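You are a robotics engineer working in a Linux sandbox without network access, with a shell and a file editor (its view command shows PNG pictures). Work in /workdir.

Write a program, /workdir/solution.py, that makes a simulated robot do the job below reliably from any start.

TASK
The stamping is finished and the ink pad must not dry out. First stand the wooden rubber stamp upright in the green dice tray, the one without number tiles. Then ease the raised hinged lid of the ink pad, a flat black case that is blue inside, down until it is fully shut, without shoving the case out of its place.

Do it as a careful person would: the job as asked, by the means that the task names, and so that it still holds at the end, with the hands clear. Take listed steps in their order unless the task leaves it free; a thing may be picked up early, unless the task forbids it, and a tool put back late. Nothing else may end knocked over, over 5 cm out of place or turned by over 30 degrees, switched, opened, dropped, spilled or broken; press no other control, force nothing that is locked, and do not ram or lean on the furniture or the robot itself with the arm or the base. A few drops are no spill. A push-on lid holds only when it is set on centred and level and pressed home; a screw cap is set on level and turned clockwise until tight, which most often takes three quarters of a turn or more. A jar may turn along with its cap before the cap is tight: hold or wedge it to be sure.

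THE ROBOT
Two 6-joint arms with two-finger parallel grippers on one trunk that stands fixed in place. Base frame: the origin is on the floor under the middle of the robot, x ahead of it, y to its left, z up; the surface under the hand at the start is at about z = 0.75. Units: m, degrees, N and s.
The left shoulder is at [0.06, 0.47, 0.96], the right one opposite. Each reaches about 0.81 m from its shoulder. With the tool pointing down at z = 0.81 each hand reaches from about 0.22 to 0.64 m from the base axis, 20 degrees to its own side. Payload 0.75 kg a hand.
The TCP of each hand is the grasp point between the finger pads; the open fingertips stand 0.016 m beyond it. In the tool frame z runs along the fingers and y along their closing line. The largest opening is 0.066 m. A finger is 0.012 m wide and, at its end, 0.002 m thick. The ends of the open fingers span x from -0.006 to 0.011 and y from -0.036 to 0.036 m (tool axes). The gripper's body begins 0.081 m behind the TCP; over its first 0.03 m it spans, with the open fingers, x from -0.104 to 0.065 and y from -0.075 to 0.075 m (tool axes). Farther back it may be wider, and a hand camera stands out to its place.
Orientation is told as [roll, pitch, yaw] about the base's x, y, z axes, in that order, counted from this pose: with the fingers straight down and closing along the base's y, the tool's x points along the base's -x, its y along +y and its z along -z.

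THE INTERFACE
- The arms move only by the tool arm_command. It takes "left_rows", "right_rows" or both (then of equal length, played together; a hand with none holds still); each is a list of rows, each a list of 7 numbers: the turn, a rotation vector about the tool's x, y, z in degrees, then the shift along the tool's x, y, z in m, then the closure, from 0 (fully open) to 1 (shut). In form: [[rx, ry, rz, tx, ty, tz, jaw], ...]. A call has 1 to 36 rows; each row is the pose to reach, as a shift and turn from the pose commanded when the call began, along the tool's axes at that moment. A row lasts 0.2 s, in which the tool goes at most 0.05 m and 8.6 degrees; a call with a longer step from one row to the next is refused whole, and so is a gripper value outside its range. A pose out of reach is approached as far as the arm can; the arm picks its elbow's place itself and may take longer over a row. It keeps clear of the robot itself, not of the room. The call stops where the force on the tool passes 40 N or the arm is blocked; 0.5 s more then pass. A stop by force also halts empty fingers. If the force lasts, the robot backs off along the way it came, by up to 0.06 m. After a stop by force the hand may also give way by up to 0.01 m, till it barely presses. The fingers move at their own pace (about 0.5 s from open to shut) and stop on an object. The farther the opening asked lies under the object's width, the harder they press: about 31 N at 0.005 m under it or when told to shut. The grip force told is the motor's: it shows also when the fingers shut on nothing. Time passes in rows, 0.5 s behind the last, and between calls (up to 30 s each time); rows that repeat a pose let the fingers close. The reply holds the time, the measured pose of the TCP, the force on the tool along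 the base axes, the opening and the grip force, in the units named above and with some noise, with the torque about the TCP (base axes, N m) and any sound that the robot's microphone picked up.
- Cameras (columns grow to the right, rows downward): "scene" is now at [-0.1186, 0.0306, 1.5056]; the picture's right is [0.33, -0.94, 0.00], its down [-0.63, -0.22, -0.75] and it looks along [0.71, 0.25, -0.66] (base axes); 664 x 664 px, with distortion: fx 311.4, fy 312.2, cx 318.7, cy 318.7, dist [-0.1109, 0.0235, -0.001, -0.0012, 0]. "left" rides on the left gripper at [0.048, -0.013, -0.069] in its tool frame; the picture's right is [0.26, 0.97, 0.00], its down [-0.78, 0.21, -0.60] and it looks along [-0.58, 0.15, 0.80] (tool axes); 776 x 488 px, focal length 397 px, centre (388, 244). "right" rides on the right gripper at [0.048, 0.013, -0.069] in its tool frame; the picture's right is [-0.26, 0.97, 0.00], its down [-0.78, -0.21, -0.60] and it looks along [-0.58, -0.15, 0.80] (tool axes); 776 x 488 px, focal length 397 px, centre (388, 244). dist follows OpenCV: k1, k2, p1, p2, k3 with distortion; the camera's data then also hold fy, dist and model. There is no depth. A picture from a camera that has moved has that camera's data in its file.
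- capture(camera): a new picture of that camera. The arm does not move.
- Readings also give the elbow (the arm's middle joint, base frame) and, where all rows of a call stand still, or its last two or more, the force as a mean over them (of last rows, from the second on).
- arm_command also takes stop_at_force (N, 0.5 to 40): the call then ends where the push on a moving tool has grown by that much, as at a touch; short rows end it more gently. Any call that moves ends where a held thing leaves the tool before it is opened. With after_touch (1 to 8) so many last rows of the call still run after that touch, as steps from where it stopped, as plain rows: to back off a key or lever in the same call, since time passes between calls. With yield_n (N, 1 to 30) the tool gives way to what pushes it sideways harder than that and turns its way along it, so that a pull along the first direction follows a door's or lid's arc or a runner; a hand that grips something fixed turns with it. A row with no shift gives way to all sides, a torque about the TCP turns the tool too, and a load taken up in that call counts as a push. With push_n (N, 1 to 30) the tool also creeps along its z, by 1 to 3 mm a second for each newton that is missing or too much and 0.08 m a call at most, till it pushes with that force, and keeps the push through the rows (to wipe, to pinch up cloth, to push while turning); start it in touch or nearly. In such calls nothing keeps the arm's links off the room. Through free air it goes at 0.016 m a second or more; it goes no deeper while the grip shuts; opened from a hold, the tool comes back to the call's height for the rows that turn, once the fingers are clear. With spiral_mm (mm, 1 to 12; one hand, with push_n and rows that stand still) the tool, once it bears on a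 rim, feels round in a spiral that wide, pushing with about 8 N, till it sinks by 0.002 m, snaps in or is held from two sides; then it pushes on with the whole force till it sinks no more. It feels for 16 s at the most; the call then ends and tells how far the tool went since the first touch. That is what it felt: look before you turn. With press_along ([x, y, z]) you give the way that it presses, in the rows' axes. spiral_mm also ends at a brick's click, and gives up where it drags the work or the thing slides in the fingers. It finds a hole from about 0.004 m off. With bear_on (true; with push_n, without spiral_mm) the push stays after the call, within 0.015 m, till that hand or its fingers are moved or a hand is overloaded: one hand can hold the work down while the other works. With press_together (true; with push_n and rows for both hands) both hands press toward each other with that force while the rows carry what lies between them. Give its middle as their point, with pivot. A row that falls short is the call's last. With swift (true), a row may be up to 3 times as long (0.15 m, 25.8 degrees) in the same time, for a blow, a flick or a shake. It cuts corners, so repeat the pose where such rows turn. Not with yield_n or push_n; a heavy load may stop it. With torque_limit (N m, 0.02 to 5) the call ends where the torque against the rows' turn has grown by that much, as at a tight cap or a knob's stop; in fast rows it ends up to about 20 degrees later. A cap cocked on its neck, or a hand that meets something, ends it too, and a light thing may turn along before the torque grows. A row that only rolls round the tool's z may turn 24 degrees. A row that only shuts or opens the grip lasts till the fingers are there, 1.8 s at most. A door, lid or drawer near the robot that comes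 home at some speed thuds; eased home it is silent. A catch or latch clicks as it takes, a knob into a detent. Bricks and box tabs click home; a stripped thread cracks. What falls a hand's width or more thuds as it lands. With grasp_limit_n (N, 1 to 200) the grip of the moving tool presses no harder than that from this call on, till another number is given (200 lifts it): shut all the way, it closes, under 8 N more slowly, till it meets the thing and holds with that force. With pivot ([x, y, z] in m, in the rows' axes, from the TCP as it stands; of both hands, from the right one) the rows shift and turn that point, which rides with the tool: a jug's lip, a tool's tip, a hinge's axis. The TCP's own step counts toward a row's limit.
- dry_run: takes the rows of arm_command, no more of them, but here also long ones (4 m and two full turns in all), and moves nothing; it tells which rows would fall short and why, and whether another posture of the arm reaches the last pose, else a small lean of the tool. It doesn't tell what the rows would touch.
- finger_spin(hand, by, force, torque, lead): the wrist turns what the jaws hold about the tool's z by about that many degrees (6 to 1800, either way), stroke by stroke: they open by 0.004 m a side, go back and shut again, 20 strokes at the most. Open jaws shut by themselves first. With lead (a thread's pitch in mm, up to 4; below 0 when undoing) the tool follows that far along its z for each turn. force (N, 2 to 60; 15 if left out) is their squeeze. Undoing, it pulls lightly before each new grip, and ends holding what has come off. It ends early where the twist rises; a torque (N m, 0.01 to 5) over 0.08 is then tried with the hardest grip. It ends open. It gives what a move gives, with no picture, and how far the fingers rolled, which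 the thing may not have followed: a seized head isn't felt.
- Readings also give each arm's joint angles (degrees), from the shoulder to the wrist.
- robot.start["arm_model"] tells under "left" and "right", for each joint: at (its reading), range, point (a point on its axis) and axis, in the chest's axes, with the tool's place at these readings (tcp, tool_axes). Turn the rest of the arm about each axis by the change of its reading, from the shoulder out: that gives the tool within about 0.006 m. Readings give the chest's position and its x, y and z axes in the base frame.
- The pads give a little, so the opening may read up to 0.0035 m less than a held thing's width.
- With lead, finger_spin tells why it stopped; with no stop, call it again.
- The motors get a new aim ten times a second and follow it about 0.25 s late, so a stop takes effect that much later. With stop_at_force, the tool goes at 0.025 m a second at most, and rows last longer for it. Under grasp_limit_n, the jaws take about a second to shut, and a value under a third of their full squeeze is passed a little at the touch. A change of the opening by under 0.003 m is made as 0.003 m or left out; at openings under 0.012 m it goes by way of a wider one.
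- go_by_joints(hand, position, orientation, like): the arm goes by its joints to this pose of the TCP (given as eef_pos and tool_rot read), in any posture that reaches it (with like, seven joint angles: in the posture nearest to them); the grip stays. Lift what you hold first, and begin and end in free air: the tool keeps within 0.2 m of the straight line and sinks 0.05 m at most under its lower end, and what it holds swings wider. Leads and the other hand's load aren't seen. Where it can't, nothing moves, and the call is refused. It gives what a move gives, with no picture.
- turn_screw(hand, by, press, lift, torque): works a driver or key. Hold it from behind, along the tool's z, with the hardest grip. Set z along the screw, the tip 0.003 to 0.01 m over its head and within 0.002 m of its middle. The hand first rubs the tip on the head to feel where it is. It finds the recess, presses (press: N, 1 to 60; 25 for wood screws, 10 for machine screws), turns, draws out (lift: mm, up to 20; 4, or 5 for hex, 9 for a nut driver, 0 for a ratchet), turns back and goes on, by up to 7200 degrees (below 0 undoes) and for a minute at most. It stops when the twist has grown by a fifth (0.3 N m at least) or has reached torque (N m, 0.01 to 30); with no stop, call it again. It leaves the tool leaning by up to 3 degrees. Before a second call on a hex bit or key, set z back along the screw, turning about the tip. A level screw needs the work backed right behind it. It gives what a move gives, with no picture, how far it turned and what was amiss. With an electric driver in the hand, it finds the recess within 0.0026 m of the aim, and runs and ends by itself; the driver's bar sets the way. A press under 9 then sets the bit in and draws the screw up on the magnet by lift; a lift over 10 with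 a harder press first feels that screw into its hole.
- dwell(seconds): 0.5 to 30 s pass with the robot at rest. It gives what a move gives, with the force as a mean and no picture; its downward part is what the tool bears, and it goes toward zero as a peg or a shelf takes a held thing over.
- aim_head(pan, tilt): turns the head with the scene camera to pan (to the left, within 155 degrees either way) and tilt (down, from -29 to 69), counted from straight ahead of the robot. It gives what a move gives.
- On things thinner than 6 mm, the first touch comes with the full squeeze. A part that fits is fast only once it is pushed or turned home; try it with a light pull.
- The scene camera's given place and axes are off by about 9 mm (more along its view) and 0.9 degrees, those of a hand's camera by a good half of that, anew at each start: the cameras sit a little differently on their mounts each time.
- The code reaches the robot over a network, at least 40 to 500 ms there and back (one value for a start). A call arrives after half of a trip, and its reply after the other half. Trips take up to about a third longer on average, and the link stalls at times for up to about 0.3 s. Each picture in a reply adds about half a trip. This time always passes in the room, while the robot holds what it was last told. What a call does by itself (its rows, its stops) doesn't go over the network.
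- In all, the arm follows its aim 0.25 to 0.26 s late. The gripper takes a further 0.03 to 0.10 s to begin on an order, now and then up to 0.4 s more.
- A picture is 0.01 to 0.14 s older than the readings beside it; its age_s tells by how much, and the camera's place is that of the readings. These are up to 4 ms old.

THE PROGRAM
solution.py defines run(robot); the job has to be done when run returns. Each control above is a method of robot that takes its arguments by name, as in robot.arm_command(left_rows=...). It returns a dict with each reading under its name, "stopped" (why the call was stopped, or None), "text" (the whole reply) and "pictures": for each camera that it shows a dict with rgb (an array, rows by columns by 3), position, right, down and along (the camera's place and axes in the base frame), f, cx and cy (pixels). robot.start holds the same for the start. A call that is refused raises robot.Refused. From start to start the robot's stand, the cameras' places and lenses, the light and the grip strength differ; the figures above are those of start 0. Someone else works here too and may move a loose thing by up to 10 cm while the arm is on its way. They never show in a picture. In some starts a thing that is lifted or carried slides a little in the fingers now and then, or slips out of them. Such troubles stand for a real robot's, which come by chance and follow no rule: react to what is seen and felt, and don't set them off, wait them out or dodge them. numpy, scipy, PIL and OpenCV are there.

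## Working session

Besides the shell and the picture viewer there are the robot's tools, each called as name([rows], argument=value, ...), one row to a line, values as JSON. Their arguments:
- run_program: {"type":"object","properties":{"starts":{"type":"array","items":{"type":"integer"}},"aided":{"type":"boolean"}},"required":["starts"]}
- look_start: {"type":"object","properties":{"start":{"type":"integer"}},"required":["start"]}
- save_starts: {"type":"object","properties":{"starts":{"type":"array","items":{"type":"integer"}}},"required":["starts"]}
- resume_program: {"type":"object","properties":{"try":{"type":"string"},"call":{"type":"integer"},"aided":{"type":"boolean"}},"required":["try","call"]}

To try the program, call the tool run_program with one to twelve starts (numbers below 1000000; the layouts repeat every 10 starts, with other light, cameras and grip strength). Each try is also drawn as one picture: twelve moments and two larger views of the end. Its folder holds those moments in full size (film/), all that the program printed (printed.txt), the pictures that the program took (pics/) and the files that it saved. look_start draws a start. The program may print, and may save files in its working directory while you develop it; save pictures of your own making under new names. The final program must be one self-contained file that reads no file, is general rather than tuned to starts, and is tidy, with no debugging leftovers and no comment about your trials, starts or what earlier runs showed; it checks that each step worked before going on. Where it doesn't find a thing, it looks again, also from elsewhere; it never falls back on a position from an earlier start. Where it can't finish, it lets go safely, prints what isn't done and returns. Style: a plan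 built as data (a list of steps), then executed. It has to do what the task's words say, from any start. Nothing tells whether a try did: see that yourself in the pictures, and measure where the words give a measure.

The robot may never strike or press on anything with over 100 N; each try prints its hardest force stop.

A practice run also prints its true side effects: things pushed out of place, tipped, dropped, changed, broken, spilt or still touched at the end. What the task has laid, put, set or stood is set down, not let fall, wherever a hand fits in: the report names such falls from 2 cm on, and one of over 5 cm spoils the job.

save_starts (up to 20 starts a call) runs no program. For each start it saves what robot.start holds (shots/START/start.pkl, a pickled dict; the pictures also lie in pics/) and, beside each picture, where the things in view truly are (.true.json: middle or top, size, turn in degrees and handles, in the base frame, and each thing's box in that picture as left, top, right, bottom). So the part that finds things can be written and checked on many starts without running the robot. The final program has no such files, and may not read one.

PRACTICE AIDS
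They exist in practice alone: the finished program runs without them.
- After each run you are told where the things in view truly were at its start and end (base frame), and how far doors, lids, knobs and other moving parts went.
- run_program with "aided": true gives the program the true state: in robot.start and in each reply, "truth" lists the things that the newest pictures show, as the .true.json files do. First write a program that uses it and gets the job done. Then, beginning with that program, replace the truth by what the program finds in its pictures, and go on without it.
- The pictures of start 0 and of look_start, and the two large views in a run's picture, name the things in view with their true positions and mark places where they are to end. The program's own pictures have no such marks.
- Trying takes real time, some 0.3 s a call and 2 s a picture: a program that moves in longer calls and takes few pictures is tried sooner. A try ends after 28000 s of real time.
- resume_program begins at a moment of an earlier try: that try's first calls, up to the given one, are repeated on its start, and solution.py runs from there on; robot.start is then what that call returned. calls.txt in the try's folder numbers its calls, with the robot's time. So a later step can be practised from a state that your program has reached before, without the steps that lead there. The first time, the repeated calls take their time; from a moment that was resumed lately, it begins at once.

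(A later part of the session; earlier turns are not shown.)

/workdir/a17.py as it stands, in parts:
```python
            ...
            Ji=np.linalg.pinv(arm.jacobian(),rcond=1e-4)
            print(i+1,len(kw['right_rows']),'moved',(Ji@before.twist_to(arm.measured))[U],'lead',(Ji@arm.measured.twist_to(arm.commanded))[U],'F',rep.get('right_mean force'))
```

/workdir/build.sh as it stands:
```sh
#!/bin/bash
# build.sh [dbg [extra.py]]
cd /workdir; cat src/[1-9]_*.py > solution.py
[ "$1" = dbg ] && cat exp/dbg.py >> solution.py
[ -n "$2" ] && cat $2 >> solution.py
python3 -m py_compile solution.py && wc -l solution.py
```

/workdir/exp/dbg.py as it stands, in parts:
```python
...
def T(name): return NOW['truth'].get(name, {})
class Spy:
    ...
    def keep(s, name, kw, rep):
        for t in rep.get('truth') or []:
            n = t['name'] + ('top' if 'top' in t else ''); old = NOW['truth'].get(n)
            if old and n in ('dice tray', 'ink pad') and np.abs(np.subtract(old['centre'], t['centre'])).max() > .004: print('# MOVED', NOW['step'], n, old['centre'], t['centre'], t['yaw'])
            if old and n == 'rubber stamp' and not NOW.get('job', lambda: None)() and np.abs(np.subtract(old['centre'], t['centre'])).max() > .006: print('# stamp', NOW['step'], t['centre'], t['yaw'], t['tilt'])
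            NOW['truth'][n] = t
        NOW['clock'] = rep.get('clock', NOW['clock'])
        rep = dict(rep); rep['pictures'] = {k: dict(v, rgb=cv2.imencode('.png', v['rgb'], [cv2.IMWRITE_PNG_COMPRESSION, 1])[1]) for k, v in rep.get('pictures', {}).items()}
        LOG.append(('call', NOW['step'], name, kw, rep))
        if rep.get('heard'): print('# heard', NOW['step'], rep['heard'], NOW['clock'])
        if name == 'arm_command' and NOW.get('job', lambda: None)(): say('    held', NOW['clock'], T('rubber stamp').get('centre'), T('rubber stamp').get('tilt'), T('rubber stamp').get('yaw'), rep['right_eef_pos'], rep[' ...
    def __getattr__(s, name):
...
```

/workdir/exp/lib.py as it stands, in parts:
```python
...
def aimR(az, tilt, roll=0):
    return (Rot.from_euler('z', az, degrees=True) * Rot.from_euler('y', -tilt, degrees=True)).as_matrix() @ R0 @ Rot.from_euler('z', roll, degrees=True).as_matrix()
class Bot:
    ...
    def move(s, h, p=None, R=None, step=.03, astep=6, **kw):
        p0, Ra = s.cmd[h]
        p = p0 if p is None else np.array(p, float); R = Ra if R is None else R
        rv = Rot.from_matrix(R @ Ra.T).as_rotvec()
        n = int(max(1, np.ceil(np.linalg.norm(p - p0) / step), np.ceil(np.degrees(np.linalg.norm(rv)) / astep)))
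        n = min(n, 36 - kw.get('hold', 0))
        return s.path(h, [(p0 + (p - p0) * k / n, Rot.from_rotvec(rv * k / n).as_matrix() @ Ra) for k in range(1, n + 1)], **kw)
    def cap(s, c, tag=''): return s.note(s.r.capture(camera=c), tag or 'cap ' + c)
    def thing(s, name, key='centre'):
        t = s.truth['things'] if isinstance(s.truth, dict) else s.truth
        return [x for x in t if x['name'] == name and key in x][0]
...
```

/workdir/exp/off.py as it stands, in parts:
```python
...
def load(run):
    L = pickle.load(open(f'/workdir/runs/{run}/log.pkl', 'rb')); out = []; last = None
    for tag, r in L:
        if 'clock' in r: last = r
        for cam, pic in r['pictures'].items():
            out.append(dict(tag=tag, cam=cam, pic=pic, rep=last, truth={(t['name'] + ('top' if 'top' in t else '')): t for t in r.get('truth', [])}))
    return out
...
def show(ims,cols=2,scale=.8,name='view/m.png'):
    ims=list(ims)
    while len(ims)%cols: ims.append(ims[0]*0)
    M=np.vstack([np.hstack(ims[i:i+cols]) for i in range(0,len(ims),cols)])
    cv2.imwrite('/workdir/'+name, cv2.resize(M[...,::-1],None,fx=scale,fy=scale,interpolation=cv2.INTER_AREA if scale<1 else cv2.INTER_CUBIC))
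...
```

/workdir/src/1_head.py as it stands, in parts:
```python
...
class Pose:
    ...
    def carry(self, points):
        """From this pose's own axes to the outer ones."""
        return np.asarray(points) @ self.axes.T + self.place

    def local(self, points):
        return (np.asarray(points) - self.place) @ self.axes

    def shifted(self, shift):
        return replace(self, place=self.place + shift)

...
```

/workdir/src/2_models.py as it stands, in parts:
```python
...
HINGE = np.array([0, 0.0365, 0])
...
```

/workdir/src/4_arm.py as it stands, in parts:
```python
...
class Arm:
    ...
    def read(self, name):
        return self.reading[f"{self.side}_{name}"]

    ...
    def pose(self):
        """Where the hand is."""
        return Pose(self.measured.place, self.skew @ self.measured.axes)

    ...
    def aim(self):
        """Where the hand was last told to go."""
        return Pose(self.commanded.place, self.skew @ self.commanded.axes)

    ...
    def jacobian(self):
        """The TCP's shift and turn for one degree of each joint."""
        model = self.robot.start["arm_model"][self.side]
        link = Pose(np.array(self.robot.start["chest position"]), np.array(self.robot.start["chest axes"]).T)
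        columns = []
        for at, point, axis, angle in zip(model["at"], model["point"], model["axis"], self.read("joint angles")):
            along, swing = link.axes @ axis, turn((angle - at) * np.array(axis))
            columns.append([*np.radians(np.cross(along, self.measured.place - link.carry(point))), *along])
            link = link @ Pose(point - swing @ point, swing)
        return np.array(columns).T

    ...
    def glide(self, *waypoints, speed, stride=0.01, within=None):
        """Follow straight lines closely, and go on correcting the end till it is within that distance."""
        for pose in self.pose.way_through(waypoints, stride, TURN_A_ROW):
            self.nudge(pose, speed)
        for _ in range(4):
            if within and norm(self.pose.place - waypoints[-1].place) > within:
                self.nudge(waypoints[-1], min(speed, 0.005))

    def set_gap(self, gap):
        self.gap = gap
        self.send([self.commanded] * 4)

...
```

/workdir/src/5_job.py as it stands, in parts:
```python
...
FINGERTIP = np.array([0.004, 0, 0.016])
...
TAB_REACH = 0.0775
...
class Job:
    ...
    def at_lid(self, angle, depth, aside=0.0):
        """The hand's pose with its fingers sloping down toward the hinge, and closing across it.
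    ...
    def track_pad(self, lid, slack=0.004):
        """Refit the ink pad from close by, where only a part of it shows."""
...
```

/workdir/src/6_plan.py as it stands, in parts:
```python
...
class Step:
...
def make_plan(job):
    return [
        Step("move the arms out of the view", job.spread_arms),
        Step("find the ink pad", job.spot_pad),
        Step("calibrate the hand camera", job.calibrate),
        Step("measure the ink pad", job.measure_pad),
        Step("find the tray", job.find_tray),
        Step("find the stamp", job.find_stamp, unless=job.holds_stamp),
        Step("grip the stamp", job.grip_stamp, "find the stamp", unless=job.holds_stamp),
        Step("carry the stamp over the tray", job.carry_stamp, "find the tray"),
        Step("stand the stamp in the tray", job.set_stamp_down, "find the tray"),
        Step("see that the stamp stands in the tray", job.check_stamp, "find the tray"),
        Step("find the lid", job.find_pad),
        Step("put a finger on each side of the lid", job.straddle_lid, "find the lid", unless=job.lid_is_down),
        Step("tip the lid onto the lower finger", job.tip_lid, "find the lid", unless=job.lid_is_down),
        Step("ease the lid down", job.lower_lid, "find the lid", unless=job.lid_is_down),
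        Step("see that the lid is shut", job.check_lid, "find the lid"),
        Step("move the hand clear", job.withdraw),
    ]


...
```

```bash
cd /workdir && cat exp/lib.py | head -50; grep -n " 246\.\| 239\.\| 258\." runs/011_start24/calls.txt | cut -c1-120; head -3 runs/011_start24/calls.txt | cut -c1-200; sed -n '/== ease/,/== see/p' runs/011_start22/dbg.txt | grep nudge | head -5 | cut -c1-150; awk '$0~/ 21[0-9]\./' runs/011_start22/calls.txt | cut -c1-100
```

```text
import numpy as np, pickle, cv2
from scipy.spatial.transform import Rotation as Rot
np.set_printoptions(precision=4, suppress=True, linewidth=160)
R0 = np.diag([-1., 1., -1.])
SH = {'left': np.array([.06, .47, .96]), 'right': np.array([.06, -.47, .96])}
def toolR(rpy): return Rot.from_euler('xyz', rpy, degrees=True).as_matrix() @ R0
def aimR(az, tilt, roll=0):
    return (Rot.from_euler('z', az, degrees=True) * Rot.from_euler('y', -tilt, degrees=True)).as_matrix() @ R0 @ Rot.from_euler('z', roll, degrees=True).as_matrix()
class Bot:
    def __init__(s, robot):
        s.r = robot; s.last = robot.start; s.log = []; s.truth = robot.start.get('truth')
        s.cmd = {h: s.pose(h) for h in SH}; s.jaw = {h: 0. for h in SH}
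    def pose(s, h): return np.array(s.last[h + '_eef_pos']), toolR(s.last[h + '_tool_rot'])
    def note(s, rep, tag):
        if 'left_eef_pos' in rep: s.last = rep
        if rep.get('truth'): s.truth = rep['truth']
        s.log.append((tag, rep)); return rep
    def path(s, h, poses, jaw=None, hold=0, tag='', **kw):
        p0, R = s.cmd[h]
        if jaw is not None: s.jaw[h] = jaw
        rows = [list(Rot.from_matrix(R.T @ Rk).as_rotvec(degrees=True)) + list(R.T @ (pk - p0)) + [s.jaw[h]] for pk, Rk in poses]
        rows = [[float(v) for v in r] for r in rows]
        rows += [rows[-1]] * hold
        rep = s.note(s.r.arm_command(**{h + '_rows': rows}, **kw), tag)
        s.cmd[h] = poses[-1]
        p, Rm = s.pose(h)
        print(tag, 't', rep['clock'], 'cmd', poses[-1][0], 'err mm', np.round((p - poses[-1][0]) * 1e3, 1), 'rot', np.round(Rot.from_matrix(Rm @ poses[-1][1].T).as_rotvec(degrees=True), 1), 'F', rep[h + '_wrist_force'], 'w', rep[h + '_gripper_width'], 'stop', rep['stopped'], list(rep['pictures']))
        if rep['stopped']: s.cmd[h] = s.pose(h); print(rep['text'][:400])
        return rep
    def move(s, h, p=None, R=None, step=.03, astep=6, **kw):
        p0, Ra = s.cmd[h]
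        p = p0 if p is None else np.array(p, float); R = Ra if R is None else R
        rv = Rot.from_matrix(R @ Ra.T).as_rotvec()
        n = int(max(1, np.ceil(np.linalg.norm(p - p0) / step), np.ceil(np.degrees(np.linalg.norm(rv)) / astep)))
        n = min(n, 36 - kw.get('hold', 0))
        return s.path(h, [(p0 + (p - p0) * k / n, Rot.from_rotvec(rv * k / n).as_matrix() @ Ra) for k in range(1, n + 1)], **kw)
    def cap(s, c, tag=''): return s.note(s.r.capture(camera=c), tag or 'cap ' + c)
    def thing(s, name, key='centre'):
        t = s.truth['things'] if isinstance(s.truth, dict) else s.truth
        return [x for x in t if x['name'] == name and key in x][0]
    def save(s): pickle.dump(s.log, open('log.pkl', 'wb'))
def glide(b, h, p, R, tag='', n=2, hold=1, gain=1., jaw=None, quiet=False):
    pm, Rm = b.pose(h); pc, Rc = b.cmd[h]
    pt, Rt = getattr(b, 'aim', {}).get(h, (pm, Rm))
    dp = (p - pt) + gain * (pt - pm)
    rv = Rot.from_matrix(R @ Rt.T).as_rotvec() + gain * Rot.from_matrix(Rt @ Rm.T).as_rotvec()
    import io, contextlib
    with contextlib.redirect_stdout(io.StringIO()):
        rep = b.path(h, [(pc + dp * k / n, Rot.from_rotvec(rv * k / n).as_matrix() @ Rc) for k in range(1, n + 1)], hold=hold, jaw=jaw, tag=tag)
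    b.aim = {h: (p, R)}
127:127 239.8 s arm_command
128:128 246.7 s arm_command
130:130 258.1 s arm_command
1 3.7 s arm_command
2 7.1 s arm_command
3 8.5 s aim_head
    nudge 113 194.0 [-3.2 -1.6 -2.4] [-0.2  0.5  0.4] sh 0.40 -1.47 tip 67.8 15.9 lid 17.8 pad [0.37, -0.14, 0.756] 0.0
    nudge 116 199.7 [ 2.1 -0.6  1.5] [ 0.1 -0.3 -0.1] sh 0.57 -1.47 tip 71.0 11.3 lid 12.7 pad [0.37, -0.139, 0.756] 0.0
    nudge 120 209.3 [0.7 0.4 0.2] [ 0.3 -0.1 -0. ] sh 0.55 -1.47 tip 72.6 4.0 lid 7.3 pad [0.37, -0.139, 0.756] 0.0
    nudge 121 214.8 [0.9 1.  0.7] [ 0.4 -0.   0.2] sh 0.48 -1.47 tip 73.8 1.4 lid 4.9 pad [0.37, -0.139, 0.756] 0.0
    nudge 122 221.9 [ 0.3 -0.6  0.1] [-0.2  0.2 -0.2] sh 0.50 -1.47 tip 78.1 -2.6 lid -0.0 pad [0.37, -0.139, 0.756] 0.0
104 214.8 s arm_command
```

```bash
cd /workdir && cat > exp/e8.py <<'E'


def run(robot):
    import io, contextlib
    b = Bot(robot); out = []
    px, py = b.thing('ink pad')['centre'][:2] if b.truth else (.37, -.04)
    def shoot(tag):
        r = b.cap('left'); out.append((tag, r['pictures']['left'], b.last, b.truth))
    with contextlib.redirect_stdout(io.StringIO()):
        b.jaw['right'] = 1 - .034 / .066
        b.move('left', [px - .15, py + .2, .95], aimR(0, 50))
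        b.move('left', [px - .15, py - .025, .90], aimR(0, 50))
        for dx, dy, z in ((-.13, -.025, .80), (-.11, -.025, .785), (-.11, .04, .785), (-.11, -.06, .785), (-.11, -.025, .79)):
            b.move('left', [px + dx, py + dy, z], aimR(0, 50), step=.01, hold=3); shoot('stall')
        p, R = b.cmd['right']
        b.move('right', p + [0, -.012, .012], step=.001, hold=3)
        b.move('right', p + [0, -.04, .06], step=.01, hold=3)
        for dx, dy, z in ((-.11, -.025, .785), (-.11, .04, .785), (-.11, -.06, .785), (-.09, -.025, .783)):
            b.move('left', [px + dx, py + dy, z], aimR(0, 50), step=.01, hold=3); shoot('shut')
    pickle.dump(out, open('side.pkl', 'wb'))
E
cat exp/lib.py exp/e8.py > solution.py
```

```text
(no output)
```

resume_program(try="011_start24", call=128, aided=true)

```text
start 24: the program ran to its end; ended at 276 s after 22 calls; force stops 0; side effects: none; picture: runs/012_start24/film.png
truly, at the start (base frame, m): rubber stamp middle [0.37, -0.04, 0.801], turned 0.0 degrees; dice tray top [0.4, 0.17, 0.756], turned -2.0 degrees; ink pad lid middle [0.37, 0.014, 0.792], turned to 111.3 degrees (shut 0.0, open 150.0); dice tray middle [0.4, 0.17, 0.769], turned 0.0 degrees; ink pad middle [0.37, -0.04, 0.756], turned 0.0 degrees; blue die middle [0.662, 0.158, 0.759], turned -86.0 degrees; blue die middle [0.661, 0.177, 0.759], turned -83.0 degrees; pen cap middle [0.651, 0.274, 0.756], turned 77.0 degrees; folded card leaf middle [0.651, 0.303, 0.764], turned to 0.6 degrees (shut -50.0, open 120.0); folded card middle [0.658, 0.301, 0.75], turned -104.0 degrees; black sketch pen middle [0.659, 0.331, 0.755], turned 77.0 degrees; playing card middle [0.757, 0.166, 0.771], turned -83.0 degrees; playing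 card middle [0.756, 0.166, 0.77], turned -83.0 degrees; playing card middle [0.756, 0.166, 0.765], turned -83.0 degrees; playing card middle [0.756, 0.167, 0.762], turned -83.0 degrees; playing card middle [0.755, 0.167, 0.761], turned -83.0 degrees
truly, at the end (base frame, m): rubber stamp middle [0.37, 0.16, 0.795], turned 7.0 degrees; ink pad lid middle [0.371, -0.053, 0.764], turned to -0.0 degrees (shut 0.0, open 150.0); ink pad middle [0.371, -0.052, 0.756], turned 0.0 degrees; dice tray middle [0.4, 0.17, 0.769], turned 0.0 degrees; card box right tab middle [0.724, -0.106, 0.76], turned to 80.0 degrees (shut 90.0, open 95.0); card box tongue middle [0.744, -0.086, 0.769], turned to -7.0 degrees (shut 0.0, open 95.0); card box flap middle [0.743, -0.085, 0.758], turned to 37.0 degrees (shut 0.0, open 90.0); blue die middle [0.662, 0.158, 0.759], turned -86.0 degrees; dice tower middle [0.38, -0.51, 0.865], turned -90.0 degrees; card box middle [0.774, -0.127, 0.76], turned -144.0 degrees; blue die middle [0.661, 0.177, 0.759], turned -83.0 degrees
truly, parts that move: ink pad lid turns from 0 (shut) to 150 (open) degrees: 111.3 at the start, -0 to 111.3 on the way, -0 at the end; folded card leaf turns from -50 (shut) to 120 (open) degrees: 0.6 at the start, 0.6 to 0.6 on the way, 0.6 at the end; card box right tab turns from 90 (shut) to 95 (open) degrees: 80 at the start, 80 to 80 on the way, 80 at the end; card box tongue turns from 0 (shut) to 95 (open) degrees: -7 at the start, -7 to -7 on the way, -7 at the end; card box flap turns from 0 (shut) to 90 (open) degrees: 37 at the start, 37 to 37 on the way, 37 at the end
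```

```bash
cd /workdir && python3 - <<'E'
exec(open('exp/off.py').read())
S=pickle.load(open('runs/012_start24/side.pkl','rb'))
g=lambda im:(255*(im/255.)**.6).astype(np.uint8)
show([g(S[i][1]['rgb']) for i in (1,3,4,5)],2,1)
E
```

```text
(no output)
```

View /workdir/view/m.png

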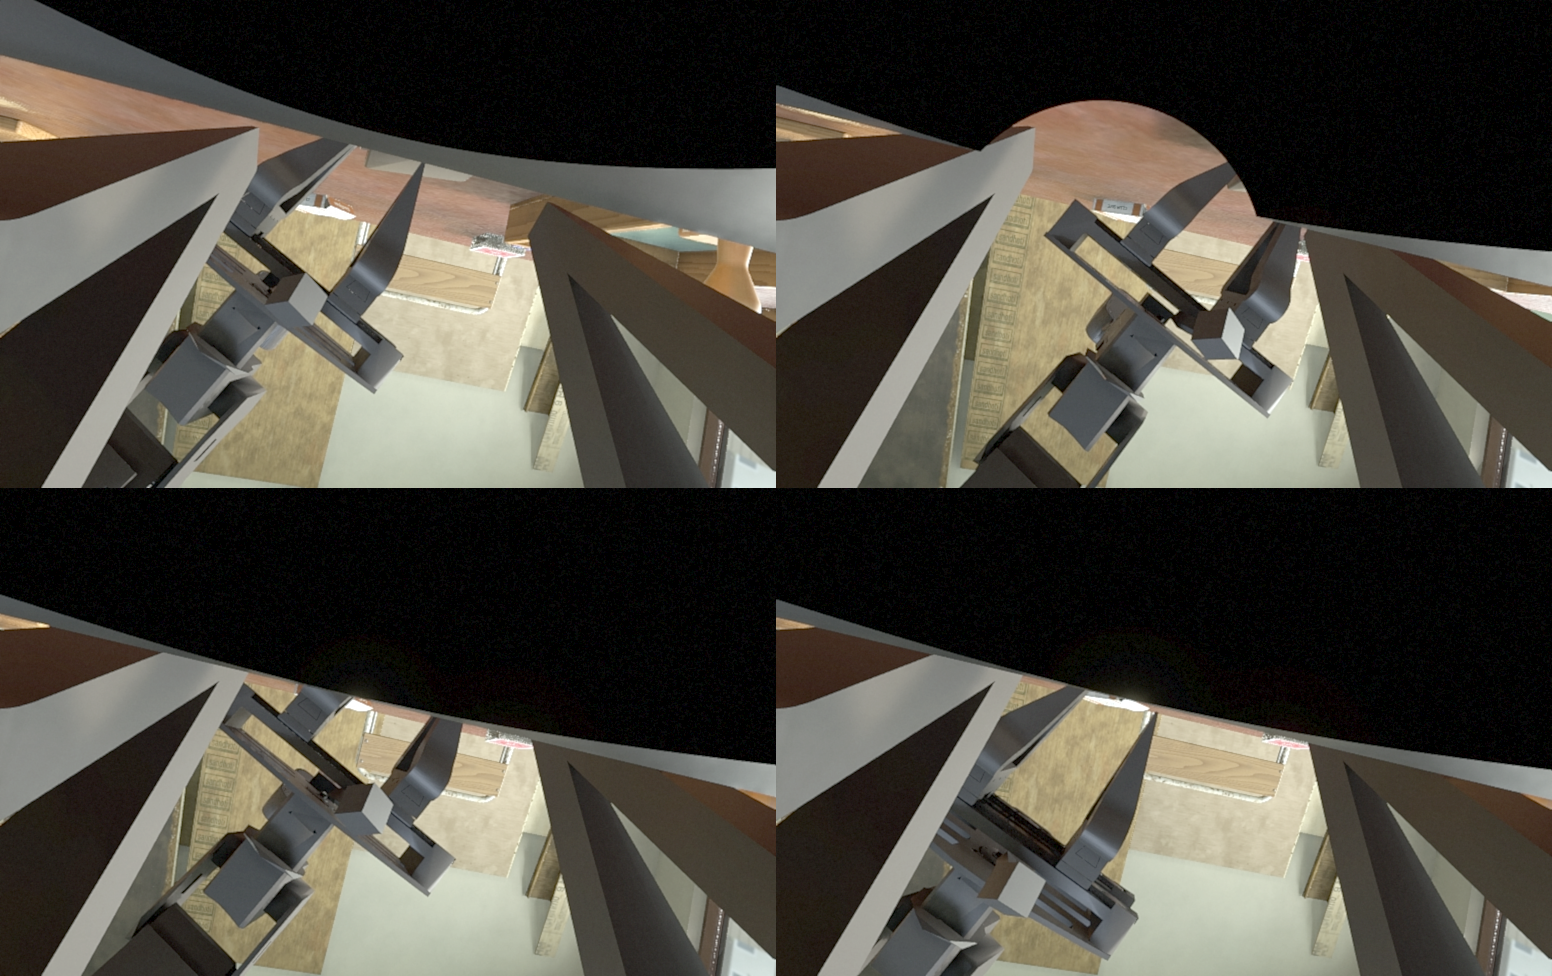

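```bash
cd /workdir && python3 - <<'E'
exec(open('exp/off.py').read())
S=pickle.load(open('runs/012_start24/side.pkl','rb'))
for t,p,r,tr in S: print(t,r['left_eef_pos'],r['left_tool_rot'],np.round(p['position'],3),r['right_eef_pos'],r['text'][:80].replace('\n',' '))
g=lambda im:(255*(im/255.)**.6).astype(np.uint8)
show([g(S[i][1]['rgb'])[::-1,::-1] for i in (0,2)],2,1)
E
```

```text
stall [0.2353, -0.0639, 0.8326] [0.2, -50.3, -0.3] [ 0.151 -0.076  0.84 ] [0.3818, -0.0675, 0.7847] clock: 253.8 left_eef_pos: [0.2353, -0.0639, 0.8326] left_tool_rot: [0.2, -50.3,
stall [0.2357, -0.0637, 0.8318] [0.3, -50.3, -0.4] [ 0.152 -0.076  0.84 ] [0.3818, -0.0675, 0.7847] clock: 254.9 left_eef_pos: [0.2357, -0.0637, 0.8318] left_tool_rot: [0.3, -50.3,
stall [0.2361, -0.0596, 0.8282] [-0.8, -50.7, 0.8] [ 0.152 -0.072  0.836] [0.3819, -0.0676, 0.7847] clock: 256.2 left_eef_pos: [0.2361, -0.0596, 0.8282] left_tool_rot: [-0.8, -50.7
stall [0.2389, -0.127, 0.8285] [0.9, -50.5, -0.8] [ 0.155 -0.139  0.836] [0.3821, -0.0676, 0.7847] clock: 258.6 left_eef_pos: [0.2389, -0.127, 0.8285] left_tool_rot: [0.9, -50.5, 
stall [0.237, -0.0936, 0.828] [0.3, -50.6, -0.1] [ 0.153 -0.106  0.835] [0.3826, -0.0676, 0.7848] clock: 260.9 left_eef_pos: [0.237, -0.0936, 0.828] left_tool_rot: [0.3, -50.6, -
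shut [0.2371, -0.0931, 0.8278] [0.3, -50.6, -0.2] [ 0.153 -0.106  0.836] [0.3787, -0.1127, 0.8234] clock: 269.6 left_eef_pos: [0.2371, -0.0931, 0.8278] left_tool_rot: [0.3, -50.6,
shut [0.2364, -0.0684, 0.8284] [-0.9, -50.7, 0.8] [ 0.152 -0.081  0.836] [0.3784, -0.113, 0.8237] clock: 271.3 left_eef_pos: [0.2364, -0.0684, 0.8284] left_tool_rot: [-0.9, -50.7
shut [0.2388, -0.1268, 0.8283] [0.9, -50.5, -0.8] [ 0.154 -0.139  0.836] [0.3783, -0.1133, 0.8239] clock: 273.6 left_eef_pos: [0.2388, -0.1268, 0.8283] left_tool_rot: [0.9, -50.5,
shut [0.2411, -0.1136, 0.8278] [-1.0, -50.5, 0.5] [ 0.157 -0.126  0.835] [0.3782, -0.1134, 0.824] clock: 275.2 left_eef_pos: [0.2411, -0.1136, 0.8278] left_tool_rot: [-1.0, -50.5
```

View /workdir/view/m.png

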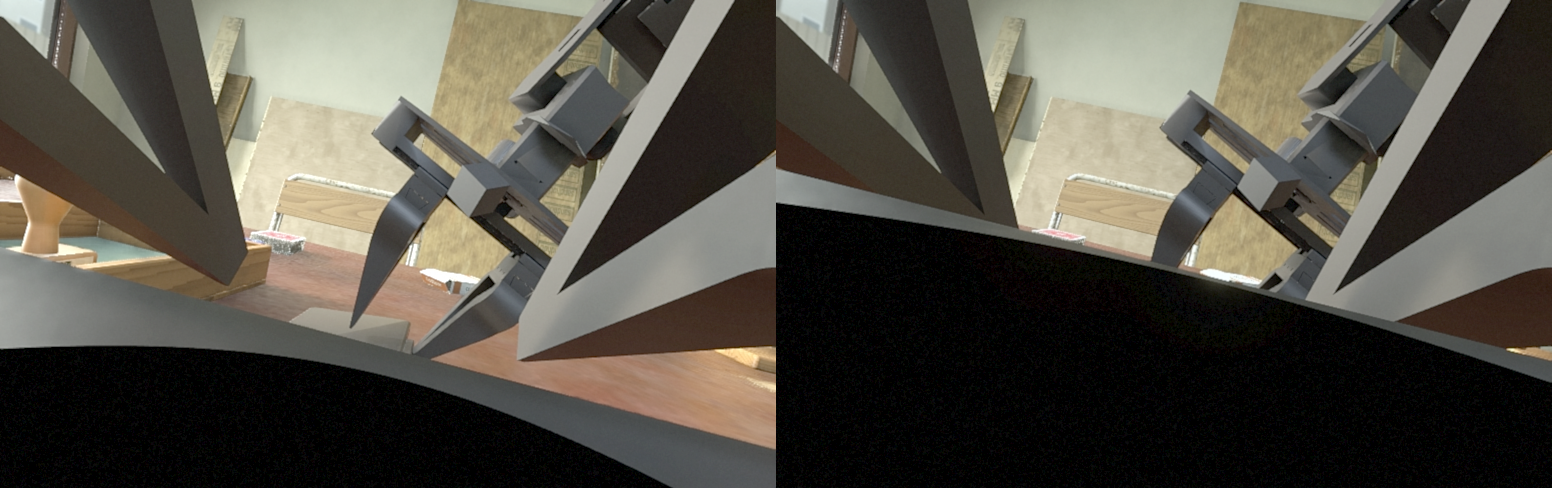

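```bash
cd /workdir && python3 - <<'E'
import pickle
S=pickle.load(open('runs/012_start24/side.pkl','rb'))
t=S[0][2]['text']; print([l for l in t.split('\n') if not l.startswith(('left_','right_','chest','head','clock'))])
E
cat > exp/e9.py <<'E'

_mp = make_plan
def make_plan(job):
    plan = _mp(job); names = [s.name for s in plan]
    def tip_pose(u, w):
        p = job.at_lid(0, 0, job.arm.read('gripper_width') / 2)
        return p.shifted(job.pad.axes @ [0, TAB_REACH - u, w])
    def tip():
        t = job.pad.local(job.arm.pose.carry(FINGERTIP - Y * job.arm.read('gripper_width') / 2)) - HINGE
        return np.array([-t[1], t[2]]) * 1e3
    def probe():
        arm = job.arm; NOW['step'] = 'probe'
        arm.set_gap(.034)
        arm.move(tip_pose(.07, .06), speed=.04); arm.glide(tip_pose(.066, .035), speed=.02, stride=.02)
        job.track_pad(job.pad.lid, .006); arm.glide(tip_pose(.066, .02), speed=.01); job.track_pad(job.pad.lid)
        for u in (.062, .070, .0725, .0745, .076, .084):
            arm.glide(tip_pose(u - .002, .02), speed=.01, stride=.02); arm.glide(tip_pose(u, .010), speed=.005, stride=.006)
            H = []
            for k in range(20):
                arm.move(arm.aim.shifted(-.0015 * Z), speed=.002, hold=3)
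                H.append((*tip(), arm.read('mean force')[2]))
                if len(H) > 3 and H[-4][1] - H[-1][1] < .9: break
            print('u %.1f ->' % (u * 1e3), np.array(H[-4:]).ravel(), T('ink pad')['centre'])
            arm.glide(arm.pose.shifted(.012 * Z), speed=.01, stride=.02)
    return plan[:names.index('find the lid') + 1] + [Step('probe', probe)]
E
./build.sh dbg exp/e9.py
```

```text
["left hand out of reach, approached as far as the arm can: row 8 (row 8: the arm would meet the robot's body; short by 0.004 m and 0.0 degrees)", "left joints allow a turn about the tool's z of: [0.0, -10.0]"]
1060 solution.py
```

run_program(starts=[24,22], aided=true)

```text
start 24: the program ran to its end; ended at 361 s after 180 calls; force stops 0; side effects: none; picture: runs/013_start24/film.png
truly, at the start (base frame, m): rubber stamp middle [0.37, -0.04, 0.801], turned 0.0 degrees; dice tray top [0.4, 0.17, 0.756], turned -2.0 degrees; ink pad lid middle [0.37, 0.014, 0.792], turned to 111.3 degrees (shut 0.0, open 150.0); dice tray middle [0.4, 0.17, 0.769], turned 0.0 degrees; ink pad middle [0.37, -0.04, 0.756], turned 0.0 degrees; blue die middle [0.662, 0.158, 0.759], turned -86.0 degrees; blue die middle [0.661, 0.177, 0.759], turned -83.0 degrees; pen cap middle [0.651, 0.274, 0.756], turned 77.0 degrees; folded card leaf middle [0.651, 0.303, 0.764], turned to 0.6 degrees (shut -50.0, open 120.0); folded card middle [0.658, 0.301, 0.75], turned -104.0 degrees; black sketch pen middle [0.659, 0.331, 0.755], turned 77.0 degrees; playing card middle [0.757, 0.166, 0.771], turned -83.0 degrees; playing card middle [0.756, 0.166, 0.77], turned -83.0 degrees; playing card middle [0.756, 0.166, 0.765], turned -83.0 degrees; playing card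 middle [0.756, 0.167, 0.762], turned -83.0 degrees; playing card middle [0.755, 0.167, 0.761], turned -83.0 degrees
truly, at the end (base frame, m): rubber stamp middle [0.366, 0.157, 0.795], turned 6.0 degrees; dice tray top [0.4, 0.17, 0.756], turned -2.0 degrees; ink pad lid middle [0.371, 0.02, 0.79], turned to 115.2 degrees (shut 0.0, open 150.0); ink pad middle [0.372, -0.037, 0.756], turned 0.0 degrees; dice tray middle [0.4, 0.17, 0.769], turned 0.0 degrees; card box tongue middle [0.744, -0.086, 0.769], turned to -7.0 degrees (shut 0.0, open 95.0); blue die middle [0.662, 0.158, 0.759], turned -86.0 degrees; blue die middle [0.661, 0.177, 0.759], turned -83.0 degrees; card box middle [0.774, -0.127, 0.76], turned -144.0 degrees; dice tower middle [0.38, -0.51, 0.865], turned -90.0 degrees; pen cap middle [0.651, 0.274, 0.756], turned 77.0 degrees
truly, parts that move: ink pad lid turns from 0 (shut) to 150 (open) degrees: 111.3 at the start, 111.3 to 115.2 on the way, 115.2 at the end; folded card leaf turns from -50 (shut) to 120 (open) degrees: 0.6 at the start, 0.6 to 0.6 on the way, 0.6 at the end; card box right tab turns from 90 (shut) to 95 (open) degrees: 80 at the start, 80 to 80 on the way, 80 at the end; card box tongue turns from 0 (shut) to 95 (open) degrees: -7 at the start, -7 to -7 on the way, -7 at the end; card box flap turns from 0 (shut) to 90 (open) degrees: 37 at the start, 37 to 37 on the way, 37 at the end
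Could not grip the stamp: the stamp is no longer where it was seen
u 62.0 -> [59.   5.9  6.7 58.7  5.8  8.7 58.1  5.8 10.5 57.5  5.7 10.4] [0.371, -0.039, 0.756]
u 70.0 -> [68.4  3.   6.  68.3  3.   7.8 67.3  2.6  8.7 67.1  2.4 10.4] [0.372, -0.037, 0.756]
u 72.5 -> [72.9 -5.2  5.3 72.9 -6.   6.3 72.9 -6.1  8.7 72.8 -6.1 12.1] [0.372, -0.037, 0.756]
u 74.5 -> [76.4 -6.1  7.6 76.2 -6.2 10.1 76.2 -6.2 12.1 76.1 -6.2 14.8] [0.372, -0.037, 0.756]
u 76.0 -> [77.6 -6.1  6.7 77.7 -6.2  9.1 77.4 -6.1 12.  77.4 -6.2 14.8] [0.372, -0.037, 0.756]
u 84.0 -> [85.8 -5.2  5.4 85.7 -6.   7.  85.6 -6.1 10.3 85.6 -6.1 12.3] [0.372, -0.037, 0.756]
The stamp stands in the tray and the ink pad is shut.

start 22: the program ran to its end; ended at 366 s after 174 calls; force stops 0; side effects: none; picture: runs/013_start22/film.png
truly, at the start (base frame, m): rubber stamp middle [0.37, -0.14, 0.801], turned 0.0 degrees; dice tray top [0.4, 0.07, 0.756], turned -2.0 degrees; ink pad lid middle [0.37, -0.086, 0.792], turned to 111.3 degrees (shut 0.0, open 150.0); dice tray middle [0.4, 0.07, 0.769], turned 0.0 degrees; ink pad middle [0.37, -0.14, 0.756], turned 0.0 degrees; dice tower middle [0.38, -0.61, 0.865], turned -90.0 degrees; blue die middle [0.661, 0.077, 0.759], turned -83.0 degrees; pen cap middle [0.65, 0.174, 0.756], turned 77.0 degrees; blue die middle [0.662, 0.058, 0.759], turned -86.0 degrees; folded card leaf middle [0.651, 0.203, 0.764], turned to 0.6 degrees (shut -50.0, open 120.0); folded card middle [0.658, 0.201, 0.75], turned -104.0 degrees; black sketch pen middle [0.659, 0.231, 0.755], turned 77.0 degrees; card box right tab middle [0.724, -0.206, 0.76], turned to 80.0 degrees (shut 90.0, open 95.0); card box tongue middle [0.744, -0.186, 0.769],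 turned to -7.0 degrees (shut 0.0, open 95.0); card box flap middle [0.743, -0.185, 0.758], turned to 37.0 degrees (shut 0.0, open 90.0)
truly, at the end (base frame, m): rubber stamp middle [0.422, 0.092, 0.795], turned 13.0 degrees; dice tray top [0.4, 0.07, 0.756], turned -2.0 degrees; ink pad lid middle [0.372, -0.081, 0.79], turned to 115.1 degrees (shut 0.0, open 150.0); ink pad middle [0.372, -0.137, 0.756], turned 1.0 degrees; dice tray middle [0.4, 0.07, 0.769], turned 0.0 degrees; card box tongue middle [0.744, -0.186, 0.769], turned to -7.0 degrees (shut 0.0, open 95.0); blue die middle [0.662, 0.058, 0.759], turned -86.0 degrees; blue die middle [0.661, 0.077, 0.759], turned -83.0 degrees; card box middle [0.774, -0.227, 0.76], turned -144.0 degrees; dice tower middle [0.38, -0.61, 0.865], turned -90.0 degrees
truly, parts that move: ink pad lid turns from 0 (shut) to 150 (open) degrees: 111.3 at the start, 111.3 to 115.1 on the way, 115.1 at the end; folded card leaf turns from -50 (shut) to 120 (open) degrees: 0.6 at the start, 0.6 to 0.6 on the way, 0.6 at the end; card box right tab turns from 90 (shut) to 95 (open) degrees: 80 at the start, 80 to 80 on the way, 80 at the end; card box tongue turns from 0 (shut) to 95 (open) degrees: -7 at the start, -7 to -7 on the way, -7 at the end; card box flap turns from 0 (shut) to 90 (open) degrees: 37 at the start, 37 to 37 on the way, 37 at the end
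u 62.0 -> [60.5  4.3  6.  60.1  4.   9.  59.9  4.   9.3 59.6  3.9 11.1] [0.371, -0.139, 0.756]
u 70.0 -> [70.2  1.4  5.8 69.9  0.9  7.2 69.4  0.9  9.6 69.1  0.8 12. ] [0.372, -0.138, 0.756]
u 72.5 -> [73.2 -7.6  7.5 72.9 -7.6 11.5 72.9 -7.6 16.5 72.9 -7.8 19.3] [0.372, -0.137, 0.756]
u 74.5 -> [75.6 -7.8  9.1 75.6 -7.9 11.5 75.6 -7.9 14.1 75.5 -8.  17.2] [0.372, -0.137, 0.756]
u 76.0 -> [77.3 -7.7  8.7 77.2 -7.7 10.7 77.2 -7.9 16.3 76.8 -7.9 17.9] [0.372, -0.137, 0.756]
u 84.0 -> [85.2 -7.5  7.3 85.  -7.6 11.4 84.9 -7.7 14.2 84.8 -7.7 18.1] [0.372, -0.137, 0.756]
The stamp stands in the tray and the ink pad is shut.
```

```bash
cd /workdir && cat build.sh && wc -l src/*.py && cat src/1_head.py src/2_models.py
```

```text
#!/bin/bash
# build.sh [dbg [extra.py]]
cd /workdir; cat src/[1-9]_*.py > solution.py
[ "$1" = dbg ] && cat exp/dbg.py >> solution.py
[ -n "$2" ] && cat $2 >> solution.py
python3 -m py_compile solution.py && wc -l solution.py
  108 src/1_head.py
   63 src/2_models.py
  248 src/3_vision.py
  143 src/4_arm.py
  346 src/5_job.py
   63 src/6_plan.py
  971 total
"""Stand the rubber stamp in the green dice tray, then ease the ink pad's lid shut.

Things are found by fitting the outlines of simple solid models to colour edges in the
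pictures. The head camera gives rough places; the hand camera, calibrated on the fingers
that it sees, gives places relative to the hand. Lengths are in m, angles in degrees.
"""
from copy import copy
from dataclasses import dataclass, replace
from functools import cached_property
from itertools import product

import cv2
import numpy as np
from numpy.linalg import norm
from scipy.ndimage import map_coordinates
from scipy.optimize import least_squares
from scipy.spatial.transform import Rotation


class Trouble(Exception):
    """A step did not work."""


# ---------------------------------------------------------------- geometry

X, Y, Z = np.eye(3)


def turn(vector):
    return Rotation.from_rotvec(vector, degrees=True).as_matrix()


def turn_vector(matrix):
    return Rotation.from_matrix(matrix).as_rotvec(degrees=True)


def unit(vector):
    return vector / np.maximum(norm(vector, axis=-1, keepdims=True), 1e-12)


def bearing(vector):
    return np.degrees(np.arctan2(vector[1], vector[0]))


def angle_between(a, b):
    return np.degrees(np.arccos(np.clip(unit(a) @ unit(b), -1, 1)))


@dataclass(frozen=True)
class Pose:
    place: np.ndarray
    axes: np.ndarray
    lid: float = 0.0

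    def carry(self, points):
        """From this pose's own axes to the outer ones."""
        return np.asarray(points) @ self.axes.T + self.place

    def local(self, points):
        return (np.asarray(points) - self.place) @ self.axes

    def shifted(self, shift):
        return replace(self, place=self.place + shift)

    def __matmul__(self, inner):
        return Pose(self.carry(inner.place), self.axes @ inner.axes, inner.lid)

    @property
    def inverse(self):
        return Pose(-self.place @ self.axes, self.axes.T)

    def twist_to(self, other):
        """The shift and the turn that lead to the other pose, in the outer axes."""
        return np.r_[other.place - self.place, turn_vector(other.axes @ self.axes.T)]

    def twisted(self, twist):
        return Pose(self.place + twist[:3], turn(twist[3:]) @ self.axes)

    def way_through(self, waypoints, stride, swing):
        """Poses along straight lines, no farther apart than that shift and that turn."""
        poses = []
        for start, end in zip([self, *waypoints], waypoints):
            twist = start.twist_to(end)
            count = int(np.ceil(max(norm(twist[:3]) / stride, norm(twist[3:]) / swing, 1)))
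            poses += [start.twisted(twist * k / count) for k in range(1, count + 1)]
        return poses


ORIGIN = Pose(np.zeros(3), np.eye(3))


def box(xs, ys, zs):
    return np.array(list(product(xs, ys, zs)), float)


def rounded_box(xs, ys, zs, radius):
    """A box whose edges are cut back as if rounded."""
    corners = box(xs, ys, zs)
    inward = np.sign(corners.mean(0) - corners) * radius
    return np.vstack([corners + inward * cut for cut in (*(1 - np.eye(3)), *(0.3 + 0.7 * np.eye(3)))])


def lathe(profile):
    """Rings of points about the z axis, from (height, radius) pairs."""
    angles = np.radians(np.arange(0, 360, 15))
    return np.array([[r * np.cos(a), r * np.sin(a), z] for z, r in profile for a in angles])


# ---------------------------------------------------------------- what the things look like

@dataclass(frozen=True)
class Layer:
    """Convex parts of one colour, and parts that may stand in front of them."""
    colour: str
    parts: list
    blockers: list


TABLE = 0.75
WIDEST = 0.066  # the gripper's opening

# The ink pad's axes: from the middle of the blue face, x along the hinge, y toward it, z up.
PAD_HEIGHT = 0.009
HINGE = np.array([0, 0.0365, 0])
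BLUE_FACE = box((-0.051, 0.051), (-0.0317, 0.0317), [0])
CASE = rounded_box((-0.056, 0.056), (-0.0366, 0.0366), (-0.0062, -0.003), 0.001)
LID = rounded_box((-0.055, 0.055), (-0.0724, 0.001), (0.0009, 0.008), 0.0015)  # from the hinge, when shut
TAB = rounded_box((-0.015, 0.015), (-0.0775, -0.071), (0.0042, 0.007), 0.0008)

# The stamp's axes: from the middle of its knob, x along its block, z away from its foot.
KNOB_HEIGHT = 0.061
BLOCK = rounded_box((-0.031, 0.031), (-0.0147, 0.0147), (-0.055, -0.0437), 0.0023)
LABELS = [box((-0.028, 0.028), (side * 0.0135, side * 0.0147), (-0.057, -0.051)) for side in (-1, 1)]
NECK = lathe([(-0.0437, 0.0077), (-0.025, 0.007)])
KNOB = lathe([(-0.025, 0.007), (-0.005, 0.0157), (0, 0.0161), (0.005, 0.0156), (0.010, 0.0128), (0.017, 0)])

# The tray's axes: from the middle of its green floor, x along its longer side, z up.
TRAY_HEIGHT = 0.006
TRAY_FLOOR = np.array([0.216, 0.166])


def lid_pose(pad):
    return pad @ Pose(HINGE, turn(-pad.lid * X))


def ink_pad(pad):
    lid = [lid_pose(pad).carry(part) for part in (LID, TAB)]
    return [Layer("blue", [pad.carry(BLUE_FACE)], lid), Layer("grey", [pad.carry(CASE)] + lid, [])]


def rubber_stamp(stamp):
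    return [Layer("varnish", [stamp.carry(part) for part in (BLOCK, NECK, KNOB)], [stamp.carry(part) for part in LABELS])]


def tray_space(tray, margin=0.0, height=0.0):
    half = TRAY_FLOOR / 2 + margin
    return tray.carry(box((-half[0], half[0]), (-half[1], half[1]), (0, height)))


def finger_parts(gap, near, far, margin=0.0):
    """Both fingers in the tool's axes, between two distances back from their ends."""
    return [np.array([[x, side * (gap / 2 + y), 0.016 - s] for s in (near, far)
                      for x in (-0.0009 - 0.314 * s - margin, 0.0086 + 0.225 * s + margin)
                      for y in (0.074 * s - margin, 0.0022 + 0.359 * s + margin)]) for side in (-1, 1)]


def fingertips(hand):
    tips, roots = finger_parts(WIDEST, 0, 0.026), finger_parts(WIDEST, 0.024, 0.05, 0.001)
    return [Layer("grey", [hand.carry(part) for part in tips], [hand.carry(part) for part in roots])]
```

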